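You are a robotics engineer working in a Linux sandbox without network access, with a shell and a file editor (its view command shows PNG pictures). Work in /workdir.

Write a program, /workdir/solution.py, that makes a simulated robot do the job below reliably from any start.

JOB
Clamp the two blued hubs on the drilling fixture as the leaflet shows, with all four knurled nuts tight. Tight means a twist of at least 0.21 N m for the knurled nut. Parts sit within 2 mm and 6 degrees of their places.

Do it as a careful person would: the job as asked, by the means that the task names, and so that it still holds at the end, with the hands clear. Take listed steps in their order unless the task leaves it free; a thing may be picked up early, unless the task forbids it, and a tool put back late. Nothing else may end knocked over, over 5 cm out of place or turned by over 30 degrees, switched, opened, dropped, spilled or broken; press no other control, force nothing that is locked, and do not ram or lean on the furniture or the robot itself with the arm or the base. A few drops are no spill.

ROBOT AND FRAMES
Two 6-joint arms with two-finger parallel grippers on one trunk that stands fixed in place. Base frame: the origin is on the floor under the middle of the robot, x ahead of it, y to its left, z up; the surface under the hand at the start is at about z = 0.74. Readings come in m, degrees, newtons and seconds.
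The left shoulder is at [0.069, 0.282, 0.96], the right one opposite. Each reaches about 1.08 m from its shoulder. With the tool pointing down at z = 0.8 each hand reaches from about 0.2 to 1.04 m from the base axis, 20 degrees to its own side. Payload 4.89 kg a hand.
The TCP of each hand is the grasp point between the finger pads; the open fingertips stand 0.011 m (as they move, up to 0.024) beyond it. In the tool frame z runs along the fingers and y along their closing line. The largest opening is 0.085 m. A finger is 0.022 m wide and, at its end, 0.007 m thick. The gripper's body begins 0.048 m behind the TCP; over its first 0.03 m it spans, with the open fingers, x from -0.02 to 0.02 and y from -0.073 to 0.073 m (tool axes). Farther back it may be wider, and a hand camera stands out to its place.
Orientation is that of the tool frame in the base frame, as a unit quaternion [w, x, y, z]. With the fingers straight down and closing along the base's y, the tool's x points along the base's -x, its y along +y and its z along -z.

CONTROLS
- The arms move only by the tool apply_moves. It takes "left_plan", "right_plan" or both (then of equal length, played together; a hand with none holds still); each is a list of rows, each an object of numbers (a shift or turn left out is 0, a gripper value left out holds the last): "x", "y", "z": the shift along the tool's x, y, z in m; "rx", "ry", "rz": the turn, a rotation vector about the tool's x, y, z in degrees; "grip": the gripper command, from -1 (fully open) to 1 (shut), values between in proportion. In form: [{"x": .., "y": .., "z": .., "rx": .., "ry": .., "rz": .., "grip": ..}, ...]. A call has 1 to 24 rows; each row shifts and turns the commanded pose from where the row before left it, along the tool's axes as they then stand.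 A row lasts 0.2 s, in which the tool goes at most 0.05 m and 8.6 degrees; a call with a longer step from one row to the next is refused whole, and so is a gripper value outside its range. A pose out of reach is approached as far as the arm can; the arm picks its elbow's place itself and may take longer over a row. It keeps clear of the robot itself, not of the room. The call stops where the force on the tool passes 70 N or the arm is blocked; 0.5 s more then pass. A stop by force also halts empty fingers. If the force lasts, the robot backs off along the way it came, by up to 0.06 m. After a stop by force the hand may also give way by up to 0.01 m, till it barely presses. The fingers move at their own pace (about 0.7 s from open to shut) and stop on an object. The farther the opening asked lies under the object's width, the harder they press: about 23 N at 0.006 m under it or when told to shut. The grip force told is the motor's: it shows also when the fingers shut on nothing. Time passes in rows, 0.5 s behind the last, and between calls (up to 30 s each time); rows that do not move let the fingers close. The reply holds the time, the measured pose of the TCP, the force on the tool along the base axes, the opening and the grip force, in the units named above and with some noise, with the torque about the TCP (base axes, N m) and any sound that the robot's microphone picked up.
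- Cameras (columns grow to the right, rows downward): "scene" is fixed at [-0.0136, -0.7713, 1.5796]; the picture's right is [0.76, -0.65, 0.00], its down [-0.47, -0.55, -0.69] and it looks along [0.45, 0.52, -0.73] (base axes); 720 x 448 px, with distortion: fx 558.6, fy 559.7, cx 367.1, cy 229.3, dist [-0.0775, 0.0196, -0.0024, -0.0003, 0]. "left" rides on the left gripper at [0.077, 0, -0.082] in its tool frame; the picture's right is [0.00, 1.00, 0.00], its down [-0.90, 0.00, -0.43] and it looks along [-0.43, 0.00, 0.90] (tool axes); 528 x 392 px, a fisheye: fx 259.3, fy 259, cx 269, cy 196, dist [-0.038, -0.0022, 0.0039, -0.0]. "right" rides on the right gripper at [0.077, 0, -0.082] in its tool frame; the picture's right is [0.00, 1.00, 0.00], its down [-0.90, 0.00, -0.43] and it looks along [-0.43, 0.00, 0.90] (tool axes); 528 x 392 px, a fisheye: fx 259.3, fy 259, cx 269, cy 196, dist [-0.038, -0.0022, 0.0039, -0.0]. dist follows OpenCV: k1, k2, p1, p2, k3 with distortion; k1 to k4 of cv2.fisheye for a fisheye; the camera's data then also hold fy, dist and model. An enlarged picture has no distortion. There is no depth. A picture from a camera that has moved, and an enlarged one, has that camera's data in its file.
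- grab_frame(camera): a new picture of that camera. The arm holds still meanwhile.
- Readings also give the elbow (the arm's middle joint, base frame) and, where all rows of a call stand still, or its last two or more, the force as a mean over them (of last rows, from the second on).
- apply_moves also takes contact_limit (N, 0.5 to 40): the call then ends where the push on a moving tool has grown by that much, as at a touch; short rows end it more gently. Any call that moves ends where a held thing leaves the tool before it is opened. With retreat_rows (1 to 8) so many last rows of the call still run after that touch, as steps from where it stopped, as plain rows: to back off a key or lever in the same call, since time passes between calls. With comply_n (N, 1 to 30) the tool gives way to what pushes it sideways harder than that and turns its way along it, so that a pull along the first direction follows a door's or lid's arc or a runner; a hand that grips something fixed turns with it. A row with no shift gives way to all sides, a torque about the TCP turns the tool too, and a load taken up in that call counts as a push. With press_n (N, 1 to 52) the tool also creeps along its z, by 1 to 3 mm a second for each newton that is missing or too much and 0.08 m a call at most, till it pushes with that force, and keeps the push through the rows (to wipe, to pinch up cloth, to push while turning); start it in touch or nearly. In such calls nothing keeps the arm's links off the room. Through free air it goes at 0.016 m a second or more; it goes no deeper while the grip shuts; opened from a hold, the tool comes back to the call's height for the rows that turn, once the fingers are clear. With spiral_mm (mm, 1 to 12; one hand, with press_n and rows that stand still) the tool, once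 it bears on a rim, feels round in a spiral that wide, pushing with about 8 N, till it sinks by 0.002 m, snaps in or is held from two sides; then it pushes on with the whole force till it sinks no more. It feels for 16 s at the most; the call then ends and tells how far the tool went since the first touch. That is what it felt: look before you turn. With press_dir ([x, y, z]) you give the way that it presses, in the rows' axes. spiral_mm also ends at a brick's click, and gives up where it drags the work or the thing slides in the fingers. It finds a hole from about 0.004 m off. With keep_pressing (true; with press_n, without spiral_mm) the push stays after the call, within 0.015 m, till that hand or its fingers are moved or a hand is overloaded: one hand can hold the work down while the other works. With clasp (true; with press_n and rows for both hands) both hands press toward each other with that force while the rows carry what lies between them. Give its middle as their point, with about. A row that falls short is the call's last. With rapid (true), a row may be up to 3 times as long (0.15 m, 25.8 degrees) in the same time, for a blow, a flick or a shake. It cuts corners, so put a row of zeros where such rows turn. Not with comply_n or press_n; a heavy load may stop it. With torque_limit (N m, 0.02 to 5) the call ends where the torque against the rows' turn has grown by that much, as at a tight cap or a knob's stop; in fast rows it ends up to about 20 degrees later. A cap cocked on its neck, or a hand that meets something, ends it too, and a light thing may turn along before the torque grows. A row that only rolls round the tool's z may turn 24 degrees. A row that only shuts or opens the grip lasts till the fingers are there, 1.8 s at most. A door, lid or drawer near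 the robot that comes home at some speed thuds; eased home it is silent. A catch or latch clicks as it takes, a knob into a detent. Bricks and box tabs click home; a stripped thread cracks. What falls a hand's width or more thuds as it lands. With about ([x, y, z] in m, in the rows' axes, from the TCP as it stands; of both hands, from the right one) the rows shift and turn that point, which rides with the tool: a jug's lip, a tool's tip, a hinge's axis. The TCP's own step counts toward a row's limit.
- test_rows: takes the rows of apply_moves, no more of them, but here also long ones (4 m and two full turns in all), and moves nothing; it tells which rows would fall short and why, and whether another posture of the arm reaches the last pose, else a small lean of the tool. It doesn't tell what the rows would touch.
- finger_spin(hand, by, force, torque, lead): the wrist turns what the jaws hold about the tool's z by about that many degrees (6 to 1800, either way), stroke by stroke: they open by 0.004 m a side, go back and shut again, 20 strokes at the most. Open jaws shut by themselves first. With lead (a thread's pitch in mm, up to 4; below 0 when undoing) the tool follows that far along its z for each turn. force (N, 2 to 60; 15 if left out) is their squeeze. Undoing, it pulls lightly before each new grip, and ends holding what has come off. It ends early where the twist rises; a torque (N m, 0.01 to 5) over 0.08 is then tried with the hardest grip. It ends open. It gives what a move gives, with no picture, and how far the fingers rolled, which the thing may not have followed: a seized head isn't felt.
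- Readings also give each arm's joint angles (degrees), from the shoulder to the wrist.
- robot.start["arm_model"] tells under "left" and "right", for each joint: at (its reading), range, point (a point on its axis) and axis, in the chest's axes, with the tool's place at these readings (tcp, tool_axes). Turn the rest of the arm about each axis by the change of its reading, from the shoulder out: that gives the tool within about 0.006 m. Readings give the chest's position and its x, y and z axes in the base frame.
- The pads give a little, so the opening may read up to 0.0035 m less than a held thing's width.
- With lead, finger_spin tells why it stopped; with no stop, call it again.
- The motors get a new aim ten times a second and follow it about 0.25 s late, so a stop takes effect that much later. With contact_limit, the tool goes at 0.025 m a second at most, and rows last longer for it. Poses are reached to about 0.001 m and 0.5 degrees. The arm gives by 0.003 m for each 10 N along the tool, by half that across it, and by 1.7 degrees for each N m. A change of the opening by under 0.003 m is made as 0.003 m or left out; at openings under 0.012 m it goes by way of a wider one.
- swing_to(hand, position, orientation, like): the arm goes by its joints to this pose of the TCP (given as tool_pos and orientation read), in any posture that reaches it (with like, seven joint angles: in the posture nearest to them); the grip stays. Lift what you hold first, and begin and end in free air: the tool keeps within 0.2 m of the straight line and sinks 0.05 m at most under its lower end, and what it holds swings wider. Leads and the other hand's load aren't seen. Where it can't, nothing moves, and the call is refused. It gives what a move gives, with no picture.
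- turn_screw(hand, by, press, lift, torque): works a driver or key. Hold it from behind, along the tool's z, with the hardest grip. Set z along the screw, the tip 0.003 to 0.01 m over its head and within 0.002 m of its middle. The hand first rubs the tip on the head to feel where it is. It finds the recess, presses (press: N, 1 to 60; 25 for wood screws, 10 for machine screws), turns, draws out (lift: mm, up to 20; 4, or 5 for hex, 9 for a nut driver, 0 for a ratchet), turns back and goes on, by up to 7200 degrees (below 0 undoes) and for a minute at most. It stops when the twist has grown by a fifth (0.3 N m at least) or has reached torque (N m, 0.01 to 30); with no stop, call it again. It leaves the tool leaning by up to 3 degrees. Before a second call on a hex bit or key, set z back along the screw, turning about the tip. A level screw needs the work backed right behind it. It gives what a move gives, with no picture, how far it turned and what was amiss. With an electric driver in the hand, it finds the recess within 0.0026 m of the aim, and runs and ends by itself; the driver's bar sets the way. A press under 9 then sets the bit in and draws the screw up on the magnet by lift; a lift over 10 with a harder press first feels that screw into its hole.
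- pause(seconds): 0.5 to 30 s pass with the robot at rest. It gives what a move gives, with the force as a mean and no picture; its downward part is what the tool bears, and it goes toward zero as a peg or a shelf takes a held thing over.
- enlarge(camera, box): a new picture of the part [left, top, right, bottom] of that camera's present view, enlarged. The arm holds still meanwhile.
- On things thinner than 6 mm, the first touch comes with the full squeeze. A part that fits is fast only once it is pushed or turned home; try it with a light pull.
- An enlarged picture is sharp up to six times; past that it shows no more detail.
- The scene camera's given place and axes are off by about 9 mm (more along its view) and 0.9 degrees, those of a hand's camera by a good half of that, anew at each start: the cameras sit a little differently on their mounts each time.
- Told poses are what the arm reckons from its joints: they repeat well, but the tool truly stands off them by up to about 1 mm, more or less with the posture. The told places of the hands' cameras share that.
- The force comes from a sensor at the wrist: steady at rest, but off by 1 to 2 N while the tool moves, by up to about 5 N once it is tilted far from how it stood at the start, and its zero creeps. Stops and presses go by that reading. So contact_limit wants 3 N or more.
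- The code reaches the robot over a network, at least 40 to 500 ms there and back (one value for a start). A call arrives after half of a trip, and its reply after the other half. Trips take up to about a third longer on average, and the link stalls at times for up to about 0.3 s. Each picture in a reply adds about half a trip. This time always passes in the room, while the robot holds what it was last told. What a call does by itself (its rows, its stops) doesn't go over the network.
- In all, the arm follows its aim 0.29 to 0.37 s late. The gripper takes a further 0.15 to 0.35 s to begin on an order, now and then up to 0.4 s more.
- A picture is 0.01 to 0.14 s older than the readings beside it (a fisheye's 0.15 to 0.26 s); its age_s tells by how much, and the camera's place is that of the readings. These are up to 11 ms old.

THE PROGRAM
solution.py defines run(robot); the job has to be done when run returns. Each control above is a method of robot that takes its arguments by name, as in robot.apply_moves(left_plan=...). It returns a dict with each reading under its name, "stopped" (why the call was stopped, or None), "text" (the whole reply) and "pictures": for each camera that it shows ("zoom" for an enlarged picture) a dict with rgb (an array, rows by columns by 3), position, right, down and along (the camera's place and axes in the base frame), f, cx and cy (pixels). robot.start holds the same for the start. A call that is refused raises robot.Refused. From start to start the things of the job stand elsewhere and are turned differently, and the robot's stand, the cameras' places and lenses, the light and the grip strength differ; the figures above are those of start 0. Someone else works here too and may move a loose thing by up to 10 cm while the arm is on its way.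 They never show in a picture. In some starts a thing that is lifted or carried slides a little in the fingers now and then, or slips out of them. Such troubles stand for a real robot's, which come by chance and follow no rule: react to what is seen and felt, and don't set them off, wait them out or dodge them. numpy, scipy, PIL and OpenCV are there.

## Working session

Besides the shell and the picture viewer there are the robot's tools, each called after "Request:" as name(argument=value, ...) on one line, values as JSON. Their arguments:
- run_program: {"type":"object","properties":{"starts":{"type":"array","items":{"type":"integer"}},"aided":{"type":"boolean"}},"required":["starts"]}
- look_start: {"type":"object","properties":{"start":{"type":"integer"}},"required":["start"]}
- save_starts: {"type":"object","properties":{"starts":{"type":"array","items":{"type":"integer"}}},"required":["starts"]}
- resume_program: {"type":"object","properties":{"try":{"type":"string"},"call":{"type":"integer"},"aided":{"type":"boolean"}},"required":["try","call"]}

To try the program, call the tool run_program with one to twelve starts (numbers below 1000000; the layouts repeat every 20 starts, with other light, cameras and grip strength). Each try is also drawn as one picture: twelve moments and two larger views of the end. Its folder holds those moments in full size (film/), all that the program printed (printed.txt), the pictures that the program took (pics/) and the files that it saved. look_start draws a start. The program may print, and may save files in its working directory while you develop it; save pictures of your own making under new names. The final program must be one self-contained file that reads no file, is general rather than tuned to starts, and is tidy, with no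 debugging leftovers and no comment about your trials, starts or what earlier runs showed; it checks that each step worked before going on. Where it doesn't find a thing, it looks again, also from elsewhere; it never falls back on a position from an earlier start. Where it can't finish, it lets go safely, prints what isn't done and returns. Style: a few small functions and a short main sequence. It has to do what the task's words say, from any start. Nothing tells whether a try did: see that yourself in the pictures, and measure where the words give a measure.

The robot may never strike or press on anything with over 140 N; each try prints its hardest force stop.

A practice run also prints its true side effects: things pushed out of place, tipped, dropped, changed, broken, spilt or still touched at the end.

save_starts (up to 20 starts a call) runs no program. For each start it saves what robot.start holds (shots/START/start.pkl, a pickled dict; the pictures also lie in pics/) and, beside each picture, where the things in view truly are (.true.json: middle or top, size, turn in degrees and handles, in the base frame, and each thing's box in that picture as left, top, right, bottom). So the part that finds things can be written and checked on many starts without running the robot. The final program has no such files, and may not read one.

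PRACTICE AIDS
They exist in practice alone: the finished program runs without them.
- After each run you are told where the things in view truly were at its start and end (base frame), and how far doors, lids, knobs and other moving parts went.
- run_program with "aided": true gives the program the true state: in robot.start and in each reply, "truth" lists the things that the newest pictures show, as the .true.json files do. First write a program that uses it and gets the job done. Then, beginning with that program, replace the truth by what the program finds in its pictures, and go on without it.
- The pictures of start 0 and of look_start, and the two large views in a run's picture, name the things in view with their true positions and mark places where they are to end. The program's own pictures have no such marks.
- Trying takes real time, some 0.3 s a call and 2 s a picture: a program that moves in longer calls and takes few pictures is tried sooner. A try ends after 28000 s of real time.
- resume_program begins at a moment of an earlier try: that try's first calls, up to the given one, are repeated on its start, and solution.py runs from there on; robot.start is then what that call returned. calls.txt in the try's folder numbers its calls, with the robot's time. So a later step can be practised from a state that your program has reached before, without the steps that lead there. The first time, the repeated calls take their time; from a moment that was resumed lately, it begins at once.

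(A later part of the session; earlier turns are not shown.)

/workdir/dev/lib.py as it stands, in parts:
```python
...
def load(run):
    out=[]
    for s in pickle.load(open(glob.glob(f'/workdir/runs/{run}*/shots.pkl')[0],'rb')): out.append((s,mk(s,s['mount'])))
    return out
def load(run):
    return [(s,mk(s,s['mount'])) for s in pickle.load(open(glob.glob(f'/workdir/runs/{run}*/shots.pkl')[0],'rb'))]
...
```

Request:
run_program(starts=[132,133,134,135,136,137,138,139,140,141,142,143], aided=false)

```text
start 132: the program ran to its end; ended at 1009 s after 518 calls; force stops 0; side effects: none; picture: runs/036_start132/film.png
truly, at the start (base frame, m): nest ring middle [0.316, -0.019, 0.756], turned 108.0 degrees; blued hub middle [0.451, -0.11, 0.776], turned 94.0 degrees; nest ring middle [0.464, 0.532, 0.756], turned 82.0 degrees; blued hub middle [0.74, -0.252, 0.776], turned 109.0 degrees; heel post middle [0.415, 0.28, 0.765], turned 49.0 degrees; strap clamp middle [0.566, -0.156, 0.746], turned -64.0 degrees; thick washer middle [0.55, 0.392, 0.768], turned -92.0 degrees; heel post middle [0.423, 0.236, 0.765], turned 142.0 degrees; strap clamp middle [0.454, -0.205, 0.746], turned 164.0 degrees; thick washer middle [0.548, 0.342, 0.768], turned -92.0 degrees; heel post middle [0.386, 0.502, 0.765], turned 69.0 degrees; strap clamp middle [0.63, -0.341, 0.746], turned -159.0 degrees; thick washer middle [0.546, 0.292, 0.768], turned -92.0 degrees; heel post middle [0.364, 0.358, 0.765], turned 18.0 degrees; strap clamp middle [0.348, -0.21, 0.746], turned -112.0 degrees; thick washer middle [0.544, 0.242, 0.768], turned -92.0 degrees
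truly, at the end (base frame, m): nest ring middle [0.495, -0.015, 0.769], turned 118.0 degrees; blued hub middle [0.496, -0.015, 0.795], turned 94.0 degrees; nest ring middle [0.495, 0.116, 0.769], turned 42.0 degrees; blued hub middle [0.495, 0.116, 0.795], turned 153.0 degrees; heel post middle [0.582, 0.115, 0.779], turned 19.0 degrees; strap clamp middle [0.555, 0.115, 0.802], turned -89.0 degrees; thick washer middle [0.437, -0.015, 0.81], turned -166.0 degrees; heel post middle [0.408, 0.115, 0.779], turned 111.0 degrees; strap clamp middle [0.435, -0.015, 0.802], turned 90.0 degrees; thick washer middle [0.553, -0.016, 0.81], turned -121.0 degrees; heel post middle [0.408, -0.015, 0.779], turned 38.0 degrees; strap clamp middle [0.555, -0.015, 0.802], turned -90.0 degrees; thick washer middle [0.437, 0.115, 0.81], turned -142.0 degrees; heel post middle [0.582, -0.015, 0.779], turned 18.0 degrees; strap clamp middle [0.435, 0.115, 0.802], turned 90.0 degrees; thick washer middle [0.553, 0.115, 0.81], turned -83.0 degrees
Both hubs are clamped; the nuts took 0.25, 0.27, 0.27, 0.25 N m.

start 133: the program ran to its end; ended at 1540 s after 750 calls; force stops 0; side effects: none; picture: runs/036_start133/film.png
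truly, at the start (base frame, m): nest ring middle [0.525, 0.021, 0.756], turned 90.0 degrees; blued hub middle [0.477, -0.142, 0.776], turned -98.0 degrees; nest ring middle [0.506, 0.274, 0.756], turned -10.0 degrees; blued hub middle [0.537, -0.557, 0.776], turned -139.0 degrees; heel post middle [0.779, 0.259, 0.765], turned 81.0 degrees; strap clamp middle [0.683, -0.328, 0.746], turned 149.0 degrees; thick washer middle [0.668, 0.25, 0.768], turned -87.0 degrees; heel post middle [0.837, 0.209, 0.765], turned -13.0 degrees; strap clamp middle [0.585, -0.343, 0.746], turned -140.0 degrees; thick washer middle [0.67, 0.2, 0.768], turned -87.0 degrees; heel post middle [0.844, 0.307, 0.765], turned 48.0 degrees; strap clamp middle [0.781, -0.404, 0.746], turned -114.0 degrees; thick washer middle [0.673, 0.15, 0.768], turned -87.0 degrees; heel post middle [0.689, 0.036, 0.765], turned 84.0 degrees; strap clamp middle [0.701, -0.552, 0.746], turned 89.0 degrees; thick washer middle [0.675, 0.1, 0.768], turned -87.0 degrees
truly, at the end (base frame, m): nest ring middle [0.645, -0.215, 0.769], turned 15.0 degrees; blued hub middle [0.645, -0.084, 0.795], turned -97.0 degrees; nest ring middle [0.645, -0.085, 0.769], turned -42.0 degrees; blued hub middle [0.645, -0.215, 0.795], turned -104.0 degrees; heel post middle [0.558, -0.085, 0.779], turned 50.0 degrees; strap clamp middle [0.585, -0.215, 0.802], turned 88.0 degrees; thick washer middle [0.703, -0.085, 0.81], turned -148.0 degrees; heel post middle [0.558, -0.215, 0.779], turned -44.0 degrees; strap clamp middle [0.705, -0.085, 0.802], turned -91.0 degrees; thick washer middle [0.702, -0.215, 0.81], turned -125.0 degrees; heel post middle [0.732, -0.215, 0.779], turned 18.0 degrees; strap clamp middle [0.705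, -0.215, 0.802], turned -91.0 degrees; thick washer middle [0.587, -0.214, 0.81], turned -122.0 degrees; heel post middle [0.732, -0.085, 0.779], turned 69.0 degrees; strap clamp middle [0.585, -0.085, 0.802], turned 89.0 degrees; thick washer middle [0.587, -0.085, 0.81], turned -81.0 degrees
Both hubs are clamped; the nuts took 0.27, 0.27, 0.24, 0.28 N m.

start 134: the program ran to its end; ended at 1195 s after 579 calls; force stops 0; side effects: none; picture: runs/036_start134/film.png
truly, at the start (base frame, m): nest ring middle [0.465, 0.301, 0.756], turned 106.0 degrees; blued hub middle [0.736, -0.437, 0.776], turned 79.0 degrees; nest ring middle [0.434, 0.147, 0.756], turned -132.0 degrees; blued hub middle [0.649, -0.558, 0.776], turned -94.0 degrees; heel post middle [0.594, 0.007, 0.765], turned -160.0 degrees; strap clamp middle [0.639, -0.474, 0.746], turned 99.0 degrees; thick washer middle [0.647, 0.201, 0.768], turned -84.0 degrees; heel post middle [0.702, 0.287, 0.765], turned -47.0 degrees; strap clamp middle [0.485, -0.336, 0.746], turned 7.0 degrees; thick washer middle [0.652, 0.151, 0.768], turned -84.0 degrees; heel post middle [0.563, 0.082, 0.765], turned -9.0 degrees; strap clamp middle [0.45, -0.447, 0.746], turned -24.0 degrees; thick washer middle [0.657, 0.101, 0.768], turned -84.0 degrees; heel post middle [0.404, -0.096, 0.765], turned -144.0 degrees; strap clamp middle [0.607, -0.328, 0.746], turned 128.0 degrees; thick washer middle [0.663, 0.052, 0.768], turned -84.0 degrees
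truly, at the end (base frame, m): nest ring middle [0.545, -0.085, 0.769], turned 71.0 degrees; blued hub middle [0.545, -0.215, 0.795], turned 109.0 degrees; nest ring middle [0.545, -0.215, 0.769], turned -152.0 degrees; blued hub middle [0.545, -0.085, 0.795], turned -49.0 degrees; heel post middle [0.632, -0.085, 0.779], turned 125.0 degrees; strap clamp middle [0.485, -0.085, 0.802], turned 89.0 degrees; thick washer middle [0.487, -0.214, 0.81], turned -115.0 degrees; heel post middle [0.458, -0.215, 0.779], turned -78.0 degrees; strap clamp middle [0.605, -0.085, 0.802], turned -90.0 degrees; thick washer middle [0.486, -0.085, 0.81], turned -114.0 degrees; heel post middle [0.632, -0.215, 0.779], turned -39.0 degrees; strap clamp middle [0.605, -0.215, 0.802], turned -90.0 degrees; thick washer middle [0.603, -0.215, 0.81], turned -67.0 degrees; heel post middle [0.458, -0.085, 0.779], turned -129.0 degrees; strap clamp middle [0.485, -0.215, 0.802], turned 90.0 degrees; thick washer middle [0.603, -0.085, 0.81], turned -97.0 degrees
Both hubs are clamped; the nuts took 0.28, 0.28, 0.25, 0.31 N m.

start 135: the program ran to its end; ended at 1136 s after 562 calls; force stops 0; side effects: none; picture: runs/036_start135/film.png
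truly, at the start (base frame, m): nest ring middle [0.433, -0.086, 0.756], turned 83.0 degrees; blued hub middle [0.437, -0.208, 0.776], turned 35.0 degrees; nest ring middle [0.443, 0.033, 0.756], turned 101.0 degrees; blued hub middle [0.541, -0.418, 0.776], turned 78.0 degrees; heel post middle [0.759, 0.271, 0.765], turned 11.0 degrees; strap clamp middle [0.559, -0.574, 0.746], turned 24.0 degrees; thick washer middle [0.647, 0.244, 0.768], turned -85.0 degrees; heel post middle [0.544, 0.388, 0.765], turned 136.0 degrees; strap clamp middle [0.725, -0.227, 0.746], turned -23.0 degrees; thick washer middle [0.651, 0.195, 0.768], turned -85.0 degrees; heel post middle [0.475, 0.284, 0.765], turned -143.0 degrees; strap clamp middle [0.685, -0.344, 0.746], turned -173.0 degrees; thick washer middle [0.656, 0.145, 0.768], turned -85.0 degrees; heel post middle [0.772, 0.074, 0.765], turned -86.0 degrees; strap clamp middle [0.641, -0.533, 0.746], turned 91.0 degrees; thick washer middle [0.66, 0.095, 0.768], turned -85.0 degrees
truly, at the end (base frame, m): nest ring middle [0.594, -0.165, 0.769], turned 69.0 degrees; blued hub middle [0.595, -0.035, 0.795], turned 46.0 degrees; nest ring middle [0.595, -0.035, 0.769], turned 100.0 degrees; blued hub middle [0.594, -0.166, 0.795], turned 108.0 degrees; heel post middle [0.682, -0.035, 0.779], turned -19.0 degrees; strap clamp middle [0.655, -0.165, 0.802], turned -90.0 degrees; thick washer middle [0.653, -0.165, 0.81], turned -130.0 degrees; heel post middle [0.508, -0.035, 0.779], turned 90.0 degrees; strap clamp middle [0.655, -0.035, 0.802], turned -90.0 degrees; thick washer middle [0.653, -0.035, 0.81], turned -75.0 degrees; heel post middle [0.682, -0.165, 0.779], turned -173.0 degrees; strap clamp middle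 [0.535, -0.165, 0.802], turned 89.0 degrees; thick washer middle [0.537, -0.035, 0.81], turned -100.0 degrees; heel post middle [0.508, -0.165, 0.779], turned -102.0 degrees; strap clamp middle [0.535, -0.035, 0.802], turned 90.0 degrees; thick washer middle [0.537, -0.164, 0.81], turned -72.0 degrees
Both hubs are clamped; the nuts took 0.26, 0.30, 0.24, 0.26 N m.

start 136: the program ran to its end; ended at 1806 s after 968 calls; force stops 0; side effects: none; picture: runs/036_start136/film.png
truly, at the start (base frame, m): nest ring middle [0.449, 0.511, 0.756], turned 27.0 degrees; blued hub middle [0.361, -0.19, 0.776], turned -104.0 degrees; nest ring middle [0.6, 0.422, 0.756], turned 174.0 degrees; blued hub middle [0.519, -0.456, 0.776], turned 82.0 degrees; heel post middle [0.547, 0.149, 0.765], turned -82.0 degrees; strap clamp middle [0.343, -0.089, 0.746], turned -16.0 degrees; thick washer middle [0.466, 0.372, 0.768], turned -111.0 degrees; heel post middle [0.531, 0.446, 0.765], turned 4.0 degrees; strap clamp middle [0.517, -0.262, 0.746], turned -69.0 degrees; thick washer middle [0.448, 0.325, 0.768], turned -111.0 degrees; heel post middle [0.309, 0.244, 0.765], turned 105.0 degrees; strap clamp middle [0.675, -0.403, 0.746], turned 42.0 degrees; thick washer middle [0.43, 0.279, 0.768], turned -111.0 degrees; heel post middle [0.613, 0.299, 0.765], turned -24.0 degrees; strap clamp middle [0.483, -0.338, 0.746], turned 70.0 degrees; thick washer middle [0.412, 0.232, 0.768], turned -111.0 degrees
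truly, at the end (base frame, m): nest ring middle [0.495, -0.065, 0.769], turned -35.0 degrees; blued hub middle [0.495, 0.065, 0.795], turned -89.0 degrees; nest ring middle [0.495, 0.065, 0.769], turned 131.0 degrees; blued hub middle [0.495, -0.064, 0.795], turned 129.0 degrees; heel post middle [0.582, 0.065, 0.779], turned -7.0 degrees; strap clamp middle [0.555, 0.065, 0.802], turned -91.0 degrees; thick washer middle [0.553, 0.065, 0.81], turned -80.0 degrees; heel post middle [0.582, -0.065, 0.779], turned -42.0 degrees; strap clamp middle [0.555, -0.065, 0.802], turned -91.0 degrees; thick washer middle [0.438, -0.065, 0.81], turned 127.0 degrees; heel post middle [0.408, -0.065, 0.779], turned 135.0 degrees; strap clamp middle [0.434, -0.065, 0.802], turned 89.0 degrees; thick washer middle [0.553, -0.065, 0.81], turned -102.0 degrees; heel post middle [0.408, 0.065, 0.779], turned -55.0 degrees; strap clamp middle [0.436, 0.065, 0.802], turned 90.0 degrees; thick washer middle [0.437, 0.065, 0.81], turned -113.0 degrees
Not done: 1 nut(s) to tighten.

start 137: the program ran to its end; ended at 1865 s after 985 calls; force stops 0; side effects: none; picture: runs/036_start137/film.png
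truly, at the start (base frame, m): nest ring middle [0.378, 0.214, 0.756], turned 153.0 degrees; blued hub middle [0.644, -0.454, 0.776], turned -80.0 degrees; nest ring middle [0.43, 0.384, 0.756], turned -69.0 degrees; blued hub middle [0.355, -0.554, 0.776], turned 81.0 degrees; heel post middle [0.559, 0.28, 0.765], turned -51.0 degrees; strap clamp middle [0.342, -0.231, 0.746], turned -7.0 degrees; thick washer middle [0.561, 0.216, 0.768], turned -84.0 degrees; heel post middle [0.387, 0.282, 0.765], turned 74.0 degrees; strap clamp middle [0.609, -0.291, 0.746], turned -104.0 degrees; thick washer middle [0.567, 0.166, 0.768], turned -84.0 degrees; heel post middle [0.328, -0.036, 0.765], turned 135.0 degrees; strap clamp middle [0.511, -0.287, 0.746], turned -170.0 degrees; thick washer middle [0.572, 0.116, 0.768], turned -84.0 degrees; heel post middle [0.632, -0.216, 0.765], turned -139.0 degrees; strap clamp middle [0.509, -0.461, 0.746], turned -41.0 degrees; thick washer middle [0.578, 0.067, 0.768], turned -84.0 degrees
truly, at the end (base frame, m): nest ring middle [0.495, -0.035, 0.769], turned 109.0 degrees; blued hub middle [0.495, -0.165, 0.795], turned -50.0 degrees; nest ring middle [0.495, -0.165, 0.769], turned -128.0 degrees; blued hub middle [0.495, -0.035, 0.795], turned 136.0 degrees; heel post middle [0.582, -0.035, 0.779], turned -81.0 degrees; strap clamp middle [0.435, -0.035, 0.802], turned 90.0 degrees; thick washer middle [0.553, -0.035, 0.81], turned -53.0 degrees; heel post middle [0.408, -0.165, 0.779], turned 30.0 degrees; strap clamp middle [0.555, -0.165, 0.802], turned -92.0 degrees; thick washer middle [0.437, -0.035, 0.81], turned -30.0 degrees; heel post middle [0.408, -0.035, 0.779], turned 120.0 degrees; strap clamp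 middle [0.435, -0.165, 0.802], turned 89.0 degrees; thick washer middle [0.553, -0.165, 0.81], turned -104.0 degrees; heel post middle [0.582, -0.165, 0.779], turned -124.0 degrees; strap clamp middle [0.555, -0.035, 0.802], turned -90.0 degrees; thick washer middle [0.437, -0.165, 0.81], turned -66.0 degrees
Not done: 1 nut(s) to tighten.

start 138: the program ran to its end; ended at 1160 s after 555 calls; force stops 0; side effects: none; picture: runs/036_start138/film.png
truly, at the start (base frame, m): nest ring middle [0.359, 0.12, 0.756], turned -9.0 degrees; blued hub middle [0.404, -0.26, 0.776], turned 85.0 degrees; nest ring middle [0.633, 0.256, 0.756], turned -149.0 degrees; blued hub middle [0.579, -0.459, 0.776], turned -117.0 degrees; heel post middle [0.593, 0.13, 0.765], turned 112.0 degrees; strap clamp middle [0.418, -0.381, 0.746], turned 176.0 degrees; thick washer middle [0.477, 0.284, 0.768], turned -91.0 degrees; heel post middle [0.533, 0.07, 0.765], turned -59.0 degrees; strap clamp middle [0.288, -0.157, 0.746], turned -36.0 degrees; thick washer middle [0.476, 0.234, 0.768], turned -91.0 degrees; heel post middle [0.375, 0.295, 0.765], turned -177.0 degrees; strap clamp middle [0.405, -0.497, 0.746], turned -132.0 degrees; thick washer middle [0.475, 0.184, 0.768], turned -91.0 degrees; heel post middle [0.287, 0.175, 0.765], turned -50.0 degrees; strap clamp middle [0.518, -0.613, 0.746], turned 129.0 degrees; thick washer middle [0.474, 0.134, 0.768], turned -91.0 degrees
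truly, at the end (base frame, m): nest ring middle [0.445, -0.165, 0.769], turned -33.0 degrees; blued hub middle [0.445, -0.034, 0.795], turned 115.0 degrees; nest ring middle [0.445, -0.035, 0.769], turned -177.0 degrees; blued hub middle [0.446, -0.165, 0.795], turned -89.0 degrees; heel post middle [0.358, -0.035, 0.779], turned 97.0 degrees; strap clamp middle [0.505, -0.035, 0.802], turned -91.0 degrees; thick washer middle [0.503, -0.036, 0.81], turned -149.0 degrees; heel post middle [0.532, -0.035, 0.779], turned -90.0 degrees; strap clamp middle [0.385, -0.165, 0.802], turned 90.0 degrees; thick washer middle [0.386, -0.165, 0.81], turned -114.0 degrees; heel post middle [0.358, -0.165, 0.779], turned -177.0 degrees; strap clamp middle [0.385, -0.035, 0.802], turned 90.0 degrees; thick washer middle [0.503, -0.165, 0.81], turned -112.0 degrees; heel post middle [0.532, -0.165, 0.779], turned -95.0 degrees; strap clamp middle [0.505, -0.165, 0.802], turned -90.0 degrees; thick washer middle [0.387, -0.035, 0.81], turned -90.0 degrees
Both hubs are clamped; the nuts took 0.25, 0.24, 0.35, 0.28 N m.

start 139: the program ran to its end; ended at 1206 s after 619 calls; force stops 0; side effects: none; picture: runs/036_start139/film.png
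truly, at the start (base frame, m): nest ring middle [0.323, 0.05, 0.756], turned -47.0 degrees; blued hub middle [0.367, -0.283, 0.776], turned -44.0 degrees; nest ring middle [0.355, 0.386, 0.756], turned 143.0 degrees; blued hub middle [0.641, -0.415, 0.776], turned -66.0 degrees; heel post middle [0.665, 0.331, 0.765], turned -97.0 degrees; strap clamp middle [0.396, -0.179, 0.746], turned 23.0 degrees; thick washer middle [0.564, 0.394, 0.768], turned -88.0 degrees; heel post middle [0.624, 0.103, 0.765], turned -28.0 degrees; strap clamp middle [0.571, -0.219, 0.746], turned -145.0 degrees; thick washer middle [0.565, 0.344, 0.768], turned -88.0 degrees; heel post middle [0.48, 0.304, 0.765], turned -73.0 degrees; strap clamp middle [0.486, -0.168, 0.746], turned -48.0 degrees; thick washer middle [0.567, 0.294, 0.768], turned -88.0 degrees; heel post middle [0.426, 0.388, 0.765], turned 163.0 degrees; strap clamp middle [0.49, -0.304, 0.746], turned -57.0 degrees; thick washer middle [0.569, 0.244, 0.768], turned -88.0 degrees
truly, at the end (base frame, m): nest ring middle [0.495, 0.115, 0.769], turned -30.0 degrees; blued hub middle [0.496, 0.115, 0.795], turned -14.0 degrees; nest ring middle [0.495, -0.015, 0.769], turned 114.0 degrees; blued hub middle [0.495, -0.015, 0.795], turned -21.0 degrees; heel post middle [0.408, 0.115, 0.779], turned -128.0 degrees; strap clamp middle [0.436, 0.115, 0.802], turned 89.0 degrees; thick washer middle [0.553, 0.115, 0.81], turned -80.0 degrees; heel post middle [0.582, 0.115, 0.779], turned -44.0 degrees; strap clamp middle [0.435, -0.015, 0.802], turned 88.0 degrees; thick washer middle [0.553, -0.016, 0.81], turned -99.0 degrees; heel post middle [0.408, -0.015, 0.779], turned -104.0 degrees; strap clamp middle [0.555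, 0.115, 0.802], turned -91.0 degrees; thick washer middle [0.437, 0.116, 0.81], turned -123.0 degrees; heel post middle [0.582, -0.015, 0.779], turned 118.0 degrees; strap clamp middle [0.555, -0.015, 0.802], turned -90.0 degrees; thick washer middle [0.437, -0.014, 0.81], turned -63.0 degrees
Both hubs are clamped; the nuts took 0.27, 0.26, 0.25, 0.25 N m.

start 140: the program ran to its end; ended at 2443 s after 1421 calls; force stops 0; side effects: none; picture: runs/036_start140/film.png
truly, at the start (base frame, m): nest ring middle [0.317, 0.082, 0.756], turned -56.0 degrees; blued hub middle [0.406, -0.437, 0.776], turned -52.0 degrees; nest ring middle [0.345, 0.214, 0.756], turned -92.0 degrees; blued hub middle [0.575, -0.505, 0.776], turned -22.0 degrees; heel post middle [0.566, -0.058, 0.765], turned 69.0 degrees; strap clamp middle [0.293, -0.249, 0.746], turned -87.0 degrees; thick washer middle [0.48, 0.228, 0.768], turned -82.0 degrees; heel post middle [0.32, -0.116, 0.765], turned -83.0 degrees; strap clamp middle [0.58, -0.267, 0.746], turned -173.0 degrees; thick washer middle [0.487, 0.179, 0.768], turned -82.0 degrees; heel post middle [0.455, 0.025, 0.765], turned -13.0 degrees; strap clamp middle [0.446, -0.352, 0.746], turned -97.0 degrees; thick washer middle [0.494, 0.129, 0.768], turned -82.0 degrees; heel post middle [0.59, 0.025, 0.765], turned -20.0 degrees; strap clamp middle [0.47, -0.606, 0.746], turned 155.0 degrees; thick washer middle [0.501, 0.08, 0.768], turned -82.0 degrees
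truly, at the end (base frame, m): nest ring middle [0.445, -0.085, 0.769], turned -71.0 degrees; blued hub middle [0.445, -0.085, 0.795], turned 9.0 degrees; nest ring middle [0.446, -0.215, 0.769], turned -135.0 degrees; blued hub middle [0.446, -0.215, 0.795], turned 30.0 degrees; heel post middle [0.532, -0.085, 0.779], turned 68.0 degrees; strap clamp middle [0.385, -0.085, 0.802], turned 89.0 degrees; thick washer middle [0.503, -0.085, 0.81], turned -91.0 degrees; heel post middle [0.358, -0.085, 0.779], turned -113.0 degrees; strap clamp middle [0.385, -0.215, 0.802], turned 89.0 degrees; thick washer middle [0.502, -0.215, 0.81], turned -100.0 degrees; heel post middle [0.358, -0.215, 0.779], turned -14.0 degrees; strap clamp middle [0.505, -0.085, 0.802], turned -93.0 degrees; thick washer middle [0.387, -0.084, 0.81], turned -94.0 degrees; heel post middle [0.532, -0.215, 0.779], turned -20.0 degrees; strap clamp middle [0.505, -0.215, 0.802], turned -90.0 degrees; thick washer middle [0.387, -0.214, 0.81], turned -127.0 degrees
Not done: 2 nut(s) to tighten.

start 141: the program ran to its end; ended at 1077 s after 541 calls; force stops 0; side effects: none; picture: runs/036_start141/film.png
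truly, at the start (base frame, m): nest ring middle [0.372, -0.028, 0.756], turned -104.0 degrees; blued hub middle [0.381, -0.459, 0.776], turned -37.0 degrees; nest ring middle [0.796, 0.15, 0.756], turned -42.0 degrees; blued hub middle [0.446, -0.313, 0.776], turned 63.0 degrees; heel post middle [0.42, 0.279, 0.765], turned -70.0 degrees; strap clamp middle [0.698, -0.227, 0.746], turned 171.0 degrees; thick washer middle [0.507, 0.257, 0.768], turned -82.0 degrees; heel post middle [0.471, 0.323, 0.765], turned 25.0 degrees; strap clamp middle [0.581, -0.329, 0.746], turned -17.0 degrees; thick washer middle [0.514, 0.207, 0.768], turned -82.0 degrees; heel post middle [0.549, 0.383, 0.765], turned 173.0 degrees; strap clamp middle [0.576, -0.562, 0.746], turned 15.0 degrees; thick washer middle [0.521, 0.158, 0.768], turned -82.0 degrees; heel post middle [0.683, -0.088, 0.765], turned 85.0 degrees; strap clamp middle [0.677, -0.407, 0.746], turned -87.0 degrees; thick washer middle [0.527, 0.108, 0.768], turned -82.0 degrees
truly, at the end (base frame, m): nest ring middle [0.545, -0.215, 0.769], turned -103.0 degrees; blued hub middle [0.545, -0.085, 0.795], turned -7.0 degrees; nest ring middle [0.545, -0.085, 0.769], turned -60.0 degrees; blued hub middle [0.545, -0.215, 0.795], turned 83.0 degrees; heel post middle [0.632, -0.215, 0.779], turned -130.0 degrees; strap clamp middle [0.605, -0.085, 0.802], turned -90.0 degrees; thick washer middle [0.487, -0.084, 0.81], turned -137.0 degrees; heel post middle [0.458, -0.215, 0.779], turned -5.0 degrees; strap clamp middle [0.485, -0.215, 0.802], turned 90.0 degrees; thick washer middle [0.486, -0.215, 0.81], turned -137.0 degrees; heel post middle [0.458, -0.085, 0.779], turned 128.0 degrees; strap clamp middle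 [0.485, -0.085, 0.802], turned 90.0 degrees; thick washer middle [0.602, -0.215, 0.81], turned -113.0 degrees; heel post middle [0.632, -0.085, 0.779], turned 85.0 degrees; strap clamp middle [0.605, -0.215, 0.802], turned -91.0 degrees; thick washer middle [0.602, -0.085, 0.81], turned -98.0 degrees
Both hubs are clamped; the nuts took 0.24, 0.24, 0.26, 0.27 N m.

start 142: the program ran to its end; ended at 1048 s after 528 calls; force stops 0; side effects: none; picture: runs/036_start142/film.png
truly, at the start (base frame, m): nest ring middle [0.385, 0.128, 0.756], turned -118.0 degrees; blued hub middle [0.45, -0.372, 0.776], turned -88.0 degrees; nest ring middle [0.573, 0.369, 0.756], turned 29.0 degrees; blued hub middle [0.39, -0.489, 0.776], turned 53.0 degrees; heel post middle [0.671, 0.098, 0.765], turned 44.0 degrees; strap clamp middle [0.381, -0.281, 0.746], turned 155.0 degrees; thick washer middle [0.547, 0.213, 0.768], turned -93.0 degrees; heel post middle [0.8, 0.171, 0.765], turned 113.0 degrees; strap clamp middle [0.633, -0.379, 0.746], turned 86.0 degrees; thick washer middle [0.544, 0.164, 0.768], turned -93.0 degrees; heel post middle [0.399, -0.021, 0.765], turned 2.0 degrees; strap clamp middle [0.604, -0.525, 0.746], turned 10.0 degrees; thick washer middle [0.542, 0.114, 0.768], turned -93.0 degrees; heel post middle [0.468, 0.112, 0.765], turned -7.0 degrees; strap clamp middle [0.805, -0.426, 0.746], turned 97.0 degrees; thick washer middle [0.539, 0.064, 0.768], turned -93.0 degrees
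truly, at the end (base frame, m): nest ring middle [0.546, -0.215, 0.769], turned -134.0 degrees; blued hub middle [0.546, -0.216, 0.795], turned -59.0 degrees; nest ring middle [0.545, -0.085, 0.769], turned -17.0 degrees; blued hub middle [0.545, -0.085, 0.795], turned 83.0 degrees; heel post middle [0.632, -0.085, 0.779], turned 29.0 degrees; strap clamp middle [0.605, -0.085, 0.802], turned -91.0 degrees; thick washer middle [0.603, -0.214, 0.81], turned -137.0 degrees; heel post middle [0.632, -0.215, 0.779], turned 98.0 degrees; strap clamp middle [0.485, -0.215, 0.802], turned 89.0 degrees; thick washer middle [0.487, -0.215, 0.81], turned -160.0 degrees; heel post middle [0.458, -0.085, 0.779], turned 2.0 degrees; strap clamp middle [0.605, -0.215, 0.802], turned -90.0 degrees; thick washer middle [0.487, -0.085, 0.81], turned -113.0 degrees; heel post middle [0.458, -0.215, 0.779], turned -37.0 degrees; strap clamp middle [0.485, -0.085, 0.802], turned 90.0 degrees; thick washer middle [0.603, -0.085, 0.81], turned -77.0 degrees
Both hubs are clamped; the nuts took 0.37, 0.28, 0.26, 0.28 N m.

start 143: the program ran to its end; ended at 1568 s after 785 calls; force stops 0; side effects: none; picture: runs/036_start143/film.png
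truly, at the start (base frame, m): nest ring middle [0.319, 0.172, 0.756], turned 86.0 degrees; blued hub middle [0.402, -0.28, 0.776], turned 10.0 degrees; nest ring middle [0.289, 0.02, 0.756], turned -92.0 degrees; blued hub middle [0.515, -0.366, 0.776], turned 157.0 degrees; heel post middle [0.355, 0.104, 0.765], turned 95.0 degrees; strap clamp middle [0.61, -0.016, 0.746], turned -169.0 degrees; thick washer middle [0.492, 0.275, 0.768], turned -90.0 degrees; heel post middle [0.468, 0.068, 0.765], turned 93.0 degrees; strap clamp middle [0.293, -0.105, 0.746], turned -38.0 degrees; thick washer middle [0.492, 0.225, 0.768], turned -90.0 degrees; heel post middle [0.588, 0.22, 0.765], turned -21.0 degrees; strap clamp middle [0.583, -0.231, 0.746], turned -49.0 degrees; thick washer middle [0.492, 0.175, 0.768], turned -90.0 degrees; heel post middle [0.376, 0.197, 0.765], turned -173.0 degrees; strap clamp middle [0.528, -0.474, 0.746], turned -74.0 degrees; thick washer middle [0.492, 0.125, 0.768], turned -90.0 degrees
truly, at the end (base frame, m): nest ring middle [0.445, -0.165, 0.769], turned 42.0 degrees; blued hub middle [0.446, -0.035, 0.795], turned 45.0 degrees; nest ring middle [0.446, -0.035, 0.769], turned -63.0 degrees; blued hub middle [0.446, -0.166, 0.795], turned -174.0 degrees; heel post middle [0.358, -0.165, 0.779], turned 106.0 degrees; strap clamp middle [0.505, -0.035, 0.802], turned -91.0 degrees; thick washer middle [0.387, -0.164, 0.81], turned 147.0 degrees; heel post middle [0.532, -0.035, 0.779], turned 122.0 degrees; strap clamp middle [0.385, -0.035, 0.802], turned 88.0 degrees; thick washer middle [0.503, -0.035, 0.81], turned -103.0 degrees; heel post middle [0.358, -0.035, 0.779], turned -52.0 degrees; strap clamp middle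 [0.385, -0.165, 0.802], turned 88.0 degrees; thick washer middle [0.387, -0.035, 0.81], turned -170.0 degrees; heel post middle [0.532, -0.165, 0.779], turned 157.0 degrees; strap clamp middle [0.505, -0.165, 0.802], turned -91.0 degrees; thick washer middle [0.503, -0.165, 0.81], turned -119.0 degrees
Both hubs are clamped; the nuts took 0.27, 0.25, 0.24, 0.26 N m.
```

```bash
cd /workdir; ls runs/036_start140 runs/036_start140/film; ls runs/036_start140/pics | wc -l; for s in 136 137 140; do echo == $s; awk '{k=$4; if(k!=p){printf "%s%s@%s ",(n>1?"x"n" ":""),substr(k,1,3),$1; n=0} n++; p=k}' runs/036_start$s/calls.txt | tail -c 900; echo; done
```

```text
runs/036_start140:
calls.txt
film
film.png
pics
printed.txt
solution.py

runs/036_start140/film:
00_0s.png
01_56s.png
02_131s.png
03_222s.png
04_348s.png
05_536s.png
06_839s.png
07_1033s.png
08_1269s.png
09_1562s.png
10_2024s.png
11_2443s.png
246
== 136
23 x4 enl@327 app@328 x2 tes@330 app@331 x2 enl@333 app@334 enl@335 app@336 x3 tes@339 app@340 x2 enl@342 app@343 x4 enl@347 tes@348 app@349 x2 enl@351 app@352 enl@353 app@354 x3 tes@357 app@358 x2 enl@360 app@361 x4 enl@365 tes@366 app@367 x2 enl@369 app@370 enl@371 app@372 x3 tes@375 app@376 x2 enl@378 app@379 x4 enl@383 tes@384 app@385 x2 enl@387 app@388 enl@389 app@390 x2 tes@392 app@393 enl@394 app@395 x4 enl@399 app@400 x18 tes@418 app@419 x2 enl@421 app@422 enl@423 app@424 x2 tes@426 app@427 enl@428 app@429 x4 enl@433 app@434 x18 tes@452 app@453 x2 enl@455 app@456 enl@457 app@458 x2 tes@460 app@461 enl@462 app@463 x4 enl@467 app@468 x20 tes@488 app@489 x3 enl@492 app@493 enl@494 app@495 x2 tes@497 app@498 x2 enl@500 app@501 x4 enl@505 app@506 x58 enl@564 app@565 x29 enl@594 app@595 x69 enl@664 app@665 x76 enl@741 app@742 x76 enl@818 app@819 x76 enl@895 app@896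 x69 enl@965 app@966 
== 137
08 x4 enl@312 tes@313 app@314 x2 enl@316 app@317 enl@318 app@319 x3 tes@322 app@323 enl@324 app@325 x4 enl@329 tes@330 app@331 x2 enl@333 app@334 enl@335 app@336 x3 tes@339 app@340 enl@341 app@342 x4 enl@346 tes@347 app@348 x2 enl@350 app@351 enl@352 app@353 x3 tes@356 app@357 enl@358 app@359 x4 enl@363 tes@364 app@365 x2 enl@367 app@368 enl@369 app@370 x2 tes@372 app@373 enl@374 app@375 x4 enl@379 app@380 x18 tes@398 app@399 x2 enl@401 app@402 enl@403 app@404 x2 tes@406 app@407 enl@408 app@409 x4 enl@413 app@414 x18 tes@432 app@433 x2 enl@435 app@436 enl@437 app@438 x2 tes@440 app@441 enl@442 app@443 x4 enl@447 app@448 x20 tes@468 app@469 x3 enl@472 app@473 enl@474 app@475 x2 tes@477 app@478 x2 enl@480 app@481 x4 enl@485 app@486 x88 enl@574 app@575 x32 enl@607 app@608 x14 enl@622 app@623 x50 enl@673 app@674 x69 enl@743 app@744 x76 enl@820 app@821 x76 enl@897 app@898 x76 enl@974 app@975 
== 140
311 x2 enl@313 app@314 enl@315 app@316 x3 tes@319 app@320 x2 enl@322 app@323 x4 enl@327 tes@328 app@329 x2 enl@331 app@332 enl@333 app@334 x3 tes@337 app@338 enl@339 app@340 x4 enl@344 tes@345 app@346 x2 enl@348 app@349 enl@350 app@351 x2 tes@353 app@354 enl@355 app@356 x4 enl@360 app@361 x18 tes@379 app@380 x3 enl@383 app@384 enl@385 app@386 x2 tes@388 app@389 x2 enl@391 app@392 x4 enl@396 app@397 x18 tes@415 app@416 x3 enl@419 app@420 enl@421 app@422 x2 tes@424 app@425 x2 enl@427 app@428 x4 enl@432 app@433 x20 tes@453 app@454 x3 enl@457 app@458 enl@459 app@460 x2 tes@462 app@463 x2 enl@465 app@466 x4 enl@470 app@471 x76 enl@547 app@548 x70 enl@618 app@619 x76 enl@695 app@696 x76 enl@772 app@773 x76 enl@849 app@850 x76 enl@926 app@927 x76 enl@1003 app@1004 x76 enl@1080 app@1081 x76 enl@1157 app@1158 x76 enl@1234 app@1235 x76 enl@1311 app@1312 x76 enl@1388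 app@1389 x28 enl@1417 app@1418 
```

View /workdir/runs/036_start140/film.png

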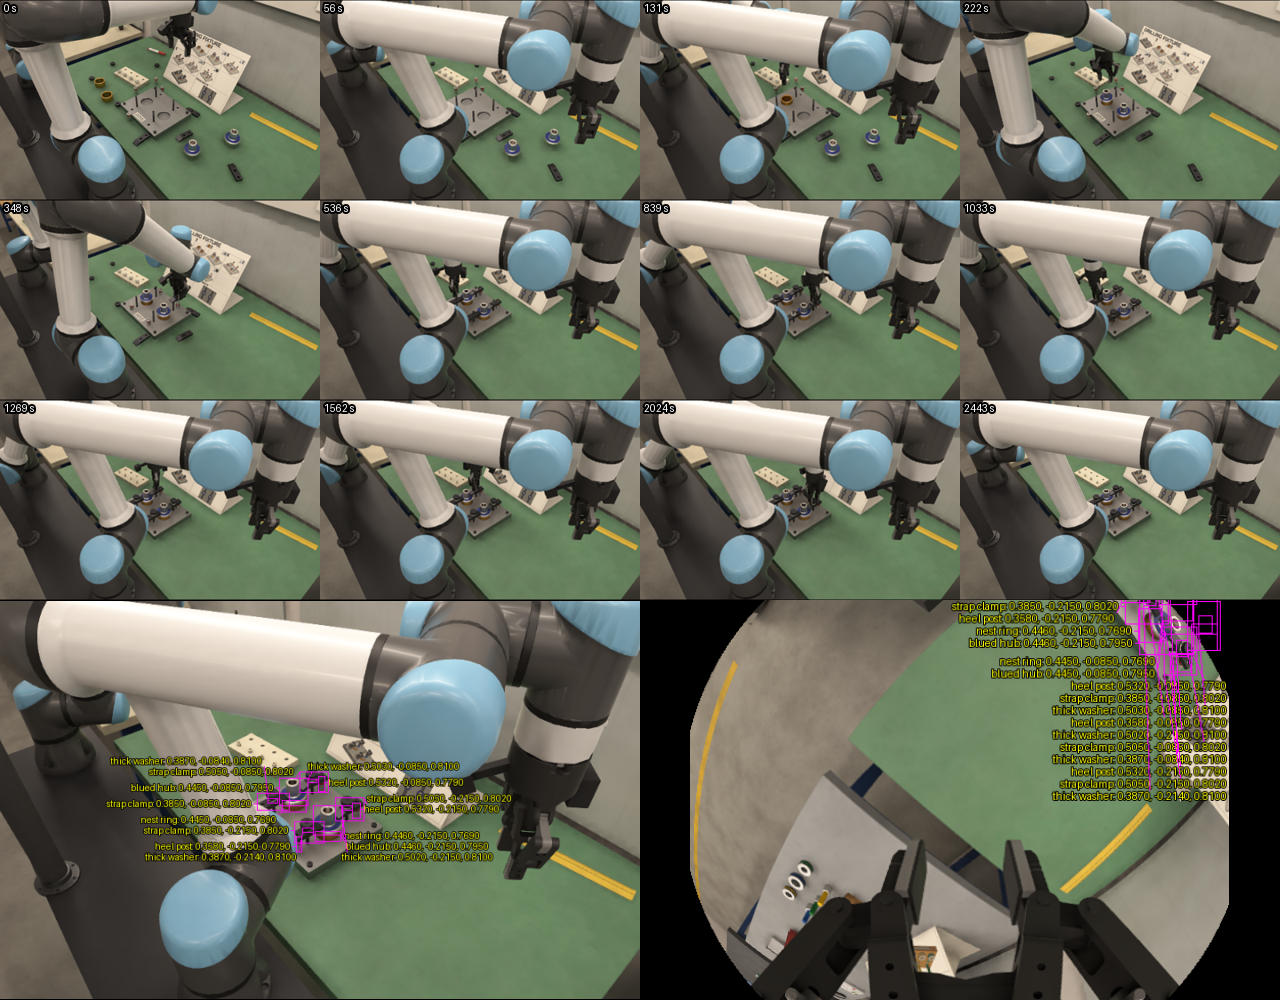

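```bash
cd /workdir; grep -l finger_spin runs/*/calls.txt | tr '\n' ' '; echo; for r in $(grep -l finger_spin runs/*/calls.txt | head -6); do d=$(dirname $r); echo == $d; grep -n "finger_spin" $d/solution.py | head -3 | cut -c1-160; grep -ih -A1 "spin" $d/printed.txt $d/log.txt 2>/dev/null | head -6 | cut -c1-420; done; grep -h pull runs/033_start122/log.txt | head -3 | cut -c1-420; python3 - <<'E'
import json,glob
t=json.load(open(sorted(glob.glob('/workdir/shots/0/pics/*scene.true.json'))[0])); t=t if isinstance(t,list) else t.get('things',t)
print([x for x in t if 'nut' in str(x)][:1])
E
```

```text
runs/015_start0/calls.txt runs/016_start0/calls.txt runs/017_start0/calls.txt runs/018_start0/calls.txt runs/022_start28/calls.txt runs/022_start30/calls.txt runs/022_start41/calls.txt runs/022_start42/calls.txt runs/023_start42/calls.txt runs/024_start42/calls.txt 
== runs/015_start0
917:            reading = self.robot.finger_spin(hand=arm.name, by=1800, force=20, torque=0.3, lead=1.25)
164 #33 spin time_s: 233.9 | left_tool_pos: [0.36, 0.66, 1.1201] | left_orientation: [0.001, -0.384, 0.923, 0.001] | left_force: [0.0, -0.1, 0.1] | left_mean force: [0.03, -0.13, 0.17] | left_moment: [0.01, 0.01, 0.01] | left_grip_width: 0.0852 | left_grip_force: 0.0 | left_joint angles: [-59.1, -18.2, 0.0, 108.4, 90.4, 90.0, -13.9] | left_elbow: [-0.0021, 0.3029, 1.3641] | right_tool_pos: [0.3867, -0.2155, 0.8474] |
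164 #33 spin time_s: 296.8 | left_tool_pos: [0.36, 0.66, 1.1201] | left_orientation: [0.001, -0.384, 0.923, 0.001] | left_force: [0.2, 0.2, 0.4] | left_mean force: [0.29, 0.29, 0.26] | left_moment: [-0.03, 0.05, 0.03] | left_grip_width: 0.0852 | left_grip_force: 0.2 | left_joint angles: [-59.1, -18.2, 0.0, 108.4, 90.4, 90.0, -13.9] | left_elbow: [-0.0021, 0.3029, 1.3641] | right_tool_pos: [0.387, -0.2152, 0.8454] | r
164 #33 spin time_s: 335.0 | left_tool_pos: [0.36, 0.66, 1.1201] | left_orientation: [0.001, -0.384, 0.923, 0.001] | left_force: [0.4, 0.3, 0.3] | left_mean force: [0.44, 0.43, 0.22] | left_moment: [-0.04, 0.09, 0.03] | left_grip_width: 0.0852 | left_grip_force: 0.0 | left_joint angles: [-59.1, -18.2, 0.0, 108.4, 90.4, 90.0, -13.9] | left_elbow: [-0.0021, 0.3029, 1.3641] | right_tool_pos: [0.3868, -0.215, 0.8449] | r
164 #33 spin time_s: 353.3 | left_tool_pos: [0.36, 0.66, 1.1201] | left_orientation: [0.001, -0.384, 0.923, 0.001] | left_force: [0.4, 0.6, 0.2] | left_mean force: [0.49, 0.53, 0.26] | left_moment: [-0.08, 0.08, 0.03] | left_grip_width: 0.0852 | left_grip_force: 0.0 | left_joint angles: [-59.1, -18.2, 0.0, 108.4, 90.4, 90.0, -13.9] | left_elbow: [-0.0021, 0.3029, 1.3641] | right_tool_pos: [0.3874, -0.2156, 0.8447] | 
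356 #34 done [0.2 -0.3] 0.84
== runs/016_start0
917:            reading = self.robot.finger_spin(hand=arm.name, by=1800, force=20, torque=0.3, lead=1.25)
1005:        r=robot.finger_spin(hand='right',by=by,force=20,torque=0.3,lead=1.25); R.note(r); log(r['time_s'],said(r),z(),R.read('force'),R.read('grip_width')*
== runs/017_start0
917:            reading = self.robot.finger_spin(hand=arm.name, by=1800, force=20, torque=0.3, lead=1.25)
1011:    r=robot.finger_spin(hand='right',by=120,force=20,torque=0.3,lead=1.25); log(extra(r))
== runs/018_start0
1100:        reading = self.robot.finger_spin(hand=arm.name, by=200, force=25, torque=TIGHT, lead=1.25)
609 #94 spin {'stopped': None, 'time_s': 731.4, 'fingers rolled': 200.0, 'strokes': 2, 'pictures': {}}
733 #95 confirm [0.1 -0.1] 0.79
--
763 #99 spin {'stopped': 'the twist at the wrist rose to the torque asked for', 'time_s': 868.7, 'fingers rolled': 46.0, 'strokes': 2, 'pictures': {}}
870 #100 confirm [0.3 -0.3] 0.68
== runs/022_start28
1240:    r=robot.finger_spin(hand=arm.name, by=90, force=60, torque=0.5); arm.note(r); log('spin',r['stopped'],r['fingers rolled'],yaw())
126 #28 spin None 90.00 []
126 #28 limit -1 0.12 2 True rolled -7.30 M 0.29 23.20 []
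== runs/022_start30
1240:    r=robot.finger_spin(hand=arm.name, by=90, force=60, torque=0.5); arm.note(r); log('spin',r['stopped'],r['fingers rolled'],yaw())
131 #28 spin the twist at the wrist rose to the torque asked for 0.00 []
131 #28 limit -1 0.12 2 True rolled -0.38 M 0.31 32.90 []
863 #104 pull [5.0 10.0 7.0 7.0 8.0 9.0 2.0 -1.0 -4.0 5.0 8.0 8.0 13.0 11.0 13.0 12.0 14.0 9.0 14.0 13.0 16.0 12.0 16.0 15.0 11.0 12.0 10.0 6.0 5.0 4.0 -2.0 -2.0 3.0 12.0 16.0 21.0 22.0 22.0 23.0 16.0 19.0 17.0 16.0 14.0 13.0 12.0 10.0 10.0 7.0 8.0 7.0 4.0 -0.0 7.0 13.0 17.0 14.0 23.0 19.0] 21.50
863 #104 pull [16.5 21.5 20.5 17.5 17.5 16.5 13.5 14.5 10.5 11.5 4.5 4.5 1.5 -1.5 -3.5 10.5 15.5 21.5 20.5 18.5 24.5] 20.90
1105 #105 pull [7.0 11.0 9.0 6.0 7.0 -0.0 -0.0 -2.0 3.0 11.0 17.0 15.0 20.0 17.0 17.0 19.0 14.0 15.0 13.0 17.0 17.0 16.0 14.0 15.0 11.0 9.0 9.0 9.0 4.0 1.0 -0.0 -2.0 -3.0 7.0 12.0 17.0 24.0] 19.80
[]
```

```bash
cd /workdir; sed -n '1222,1262p' runs/022_start28/solution.py | cut -c1-220; for d in 022_start42 023_start42 024_start42; do echo == $d; grep -vE "fit|plan|look|take|lower|confirm|calib|explored" runs/$d/log.txt | cut -c1-260 | head -24; done
```

```text
    shut, free = jaws(grip.width - 9 * MM), jaws(grip.width + PLAY)
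    def yaw():
        r=robot.grab_frame(camera=arm.name)
        t=r['truth']; t=t['things'] if isinstance(t,dict) else t
        return [(x['yaw'],x['centre'][2]) for x in t if 'nut' in x['name'] and x['centre'][2]>.8]
    def back(): arm.roll(-160 - arm.posture(arm.aim)[1], [free]); arm.move(tool)
    for k in range(6):
        arm.roll(322, [shut, {"z": 1.5 * MM}], torque_limit=0.2); back()
    log('pre',yaw())
    for k in range(6):
        st=arm.act([shut,{}]+[{"rz":5}]*22,torque_limit=0.08); arm.act([free]); log('slow',bool(st),arm.posture(arm.aim)[1],yaw()); back()
        if st: break
    def trial(sign,lim,step,n):
        r0=arm.posture(arm.aim)[1]; arm.act([shut,{},{}]); m0=arm.read('moment')[2]
        st=arm.act([{"rz":sign*step}]*n,torque_limit=lim); m1=arm.read('moment')[2]; g=arm.read('grip_force'); arm.act([free])
        log('limit',sign,lim,step,bool(st),'rolled',arm.posture(arm.aim)[1]-r0,'M',m1-m0,g,yaw())
    for lim in (.12,.16,.2,.25,.3,.35,.4,.5): trial(1,lim,2,12)
    back(); trial(1,.5,8,12); trial(1,.7,23,4); back(); arm.roll(150,[free])
    r=robot.finger_spin(hand=arm.name, by=90, force=60, torque=0.5); arm.note(r); log('spin',r['stopped'],r['fingers rolled'],yaw())
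    back(); arm.roll(280,[free])
    for lim in (.12,.16,.2,.25,.3,.35,.4,.5): trial(-1,lim,2,10)
    raise SystemError
Job.tighten=_tight
def _run(robot):
    job = Job(robot); job.explore(); job.install(NUT, job.places(NUT,58,80.5))
== 022_start42
139 #28 pre []
139 #28 slow False -49.99 []
139 #28 slow True -54.20 []
139 #28 limit 1 0.12 2 True rolled 3.07 M -0.13 22.10 []
139 #28 limit 1 0.16 2 True rolled 1.96 M -0.11 22.50 []
139 #28 limit 1 0.20 2 True rolled 1.40 M -0.09 21.70 []
139 #28 limit 1 0.25 2 True rolled 3.84 M -0.10 22.00 []
139 #28 limit 1 0.30 2 False rolled 23.51 M 0.26 19.60 []
139 #28 limit 1 0.35 2 True rolled 8.96 M 0.00 23.00 []
139 #28 limit 1 0.40 2 False rolled 24.08 M -0.03 21.70 []
139 #28 limit 1 0.50 2 False rolled 23.94 M 0.16 23.00 []
139 #28 limit 1 0.50 8 False rolled 95.61 M -0.02 20.30 []
139 #28 limit 1 0.70 23 False rolled 92.70 M 0.10 21.70 []
139 #28 spin None 90.00 []
139 #28 limit -1 0.12 2 True rolled 0.01 M 0.17 21.90 []
139 #28 limit -1 0.16 2 True rolled -0.48 M 0.18 21.90 []
139 #28 limit -1 0.20 2 True rolled -0.85 M 0.22 22.10 []
139 #28 limit -1 0.25 2 True rolled -0.77 M 0.19 22.10 []
139 #28 limit -1 0.30 2 False rolled -20.33 M -0.09 21.70 []
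139 #28 limit -1 0.35 2 False rolled -19.88 M -0.06 21.90 []
139 #28 limit -1 0.40 2 False rolled -19.89 M 0.00 21.50 []
139 #28 limit -1 0.50 2 False rolled -19.91 M -0.05 22.10 []
139 #28 real 463.48 cpu 18.70 MB 357.06 (-1, -1) (-1, -1)
== 023_start42
zero 0.01 []
80 0.0 []
82 0.0 0.1 0.0207 []
84 0.0 0.1 0.0207 []
86 0.0 0.2 0.0207 []
88 0.0 0.1 0.0207 []
90 -0.01 0.1 0.0207 []
92 -0.01 0.1 0.0207 []
94 -0.01 0.0 0.0207 []
96 -0.01 0.2 0.0207 []
98 0.01 0.1 0.0207 []
100 0.01 0.1 0.0207 []
102 -0.01 0.0 0.0207 []
104 0.01 0.1 0.0207 []
106 0.0 0.0 0.0207 []
108 -0.02 0.0 0.0207 []
110 0.0 0.1 0.0207 []
112 0.0 0.1 0.0207 []
114 -0.01 0.1 0.0207 []
116 0.0 0.1 0.0207 []
118 -0.01 0.1 0.0207 []
120 0.0 0.1 0.0207 []
122 0.0 0.0 0.0207 []
124 0.0 0.1 0.0207 []
== 024_start42
zero 0.01 []
80 0.019999999999999997 []
82 0.02 21.3 0.0288 []
84 0.03 21.5 0.0283 []
86 0.02 21.3 0.0283 []
88 0.02 21.8 0.0283 []
90 0.02 21.5 0.0283 []
92 0.03 22.0 0.0283 []
94 0.02 21.9 0.0283 []
96 0.03 21.6 0.0283 []
98 0.07 21.7 0.0283 []
100 0.09 21.7 0.0283 []
102 0.11 21.9 0.0283 []
104 0.13 21.9 0.0283 []
106 0.16 21.9 0.0283 []
108 0.18 21.1 0.0283 []
110 0.17 22.3 0.0283 []
112 0.22 21.8 0.0283 []
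114 0.24 22.0 0.0283 []
116 0.27 21.3 0.0283 []
118 0.29 21.8 0.0288 []
120 0.26 22.1 0.0288 []
122 0.25 21.9 0.0288 []
124 0.27 22.6 0.0288 []
```

```bash
cd /workdir; for d in 023_start42 024_start42; do echo == $d;  awk '/^def _run/{p=1} p' runs/$d/solution.py | cut -c1-240 | head -40; done; grep -h -i -o '{[^{]*nut[^}]*}' shots/0/pics/*scene.true.json | head -1; tr -d ' \n' < $(ls shots/0/pics/*left.true.json | head -1) | head -c 500
```

```text
== 023_start42
== 024_start42
{"time_s":0.0,"things":[{"name":"nestring","centre":[0.317,0.082,0.756],"size":[0.058,0.058,0.032],"yaw":-56.0,"tilt":0,"foot_top_z":[0.74,0.772],"box":[88,-68,153,-22]},{"name":"bluedhub","centre":[0.406,-0.437,0.776],"size":[0.066,0.066,0.072],"yaw":-52.0,"tilt":0,"foot_top_z":[0.74,0.812]},{"name":"nestring","centre":[0.345,0.214,0.756],"size":[0.058,0.058,0.032],"yaw":-92.0,"tilt":0,"foot_top_z":[0.74,0.772],"box":[166,-81,226,-37]},{"name":"bluedhub","centre":[0.575,-0.505,0.776],"size":[0.
```

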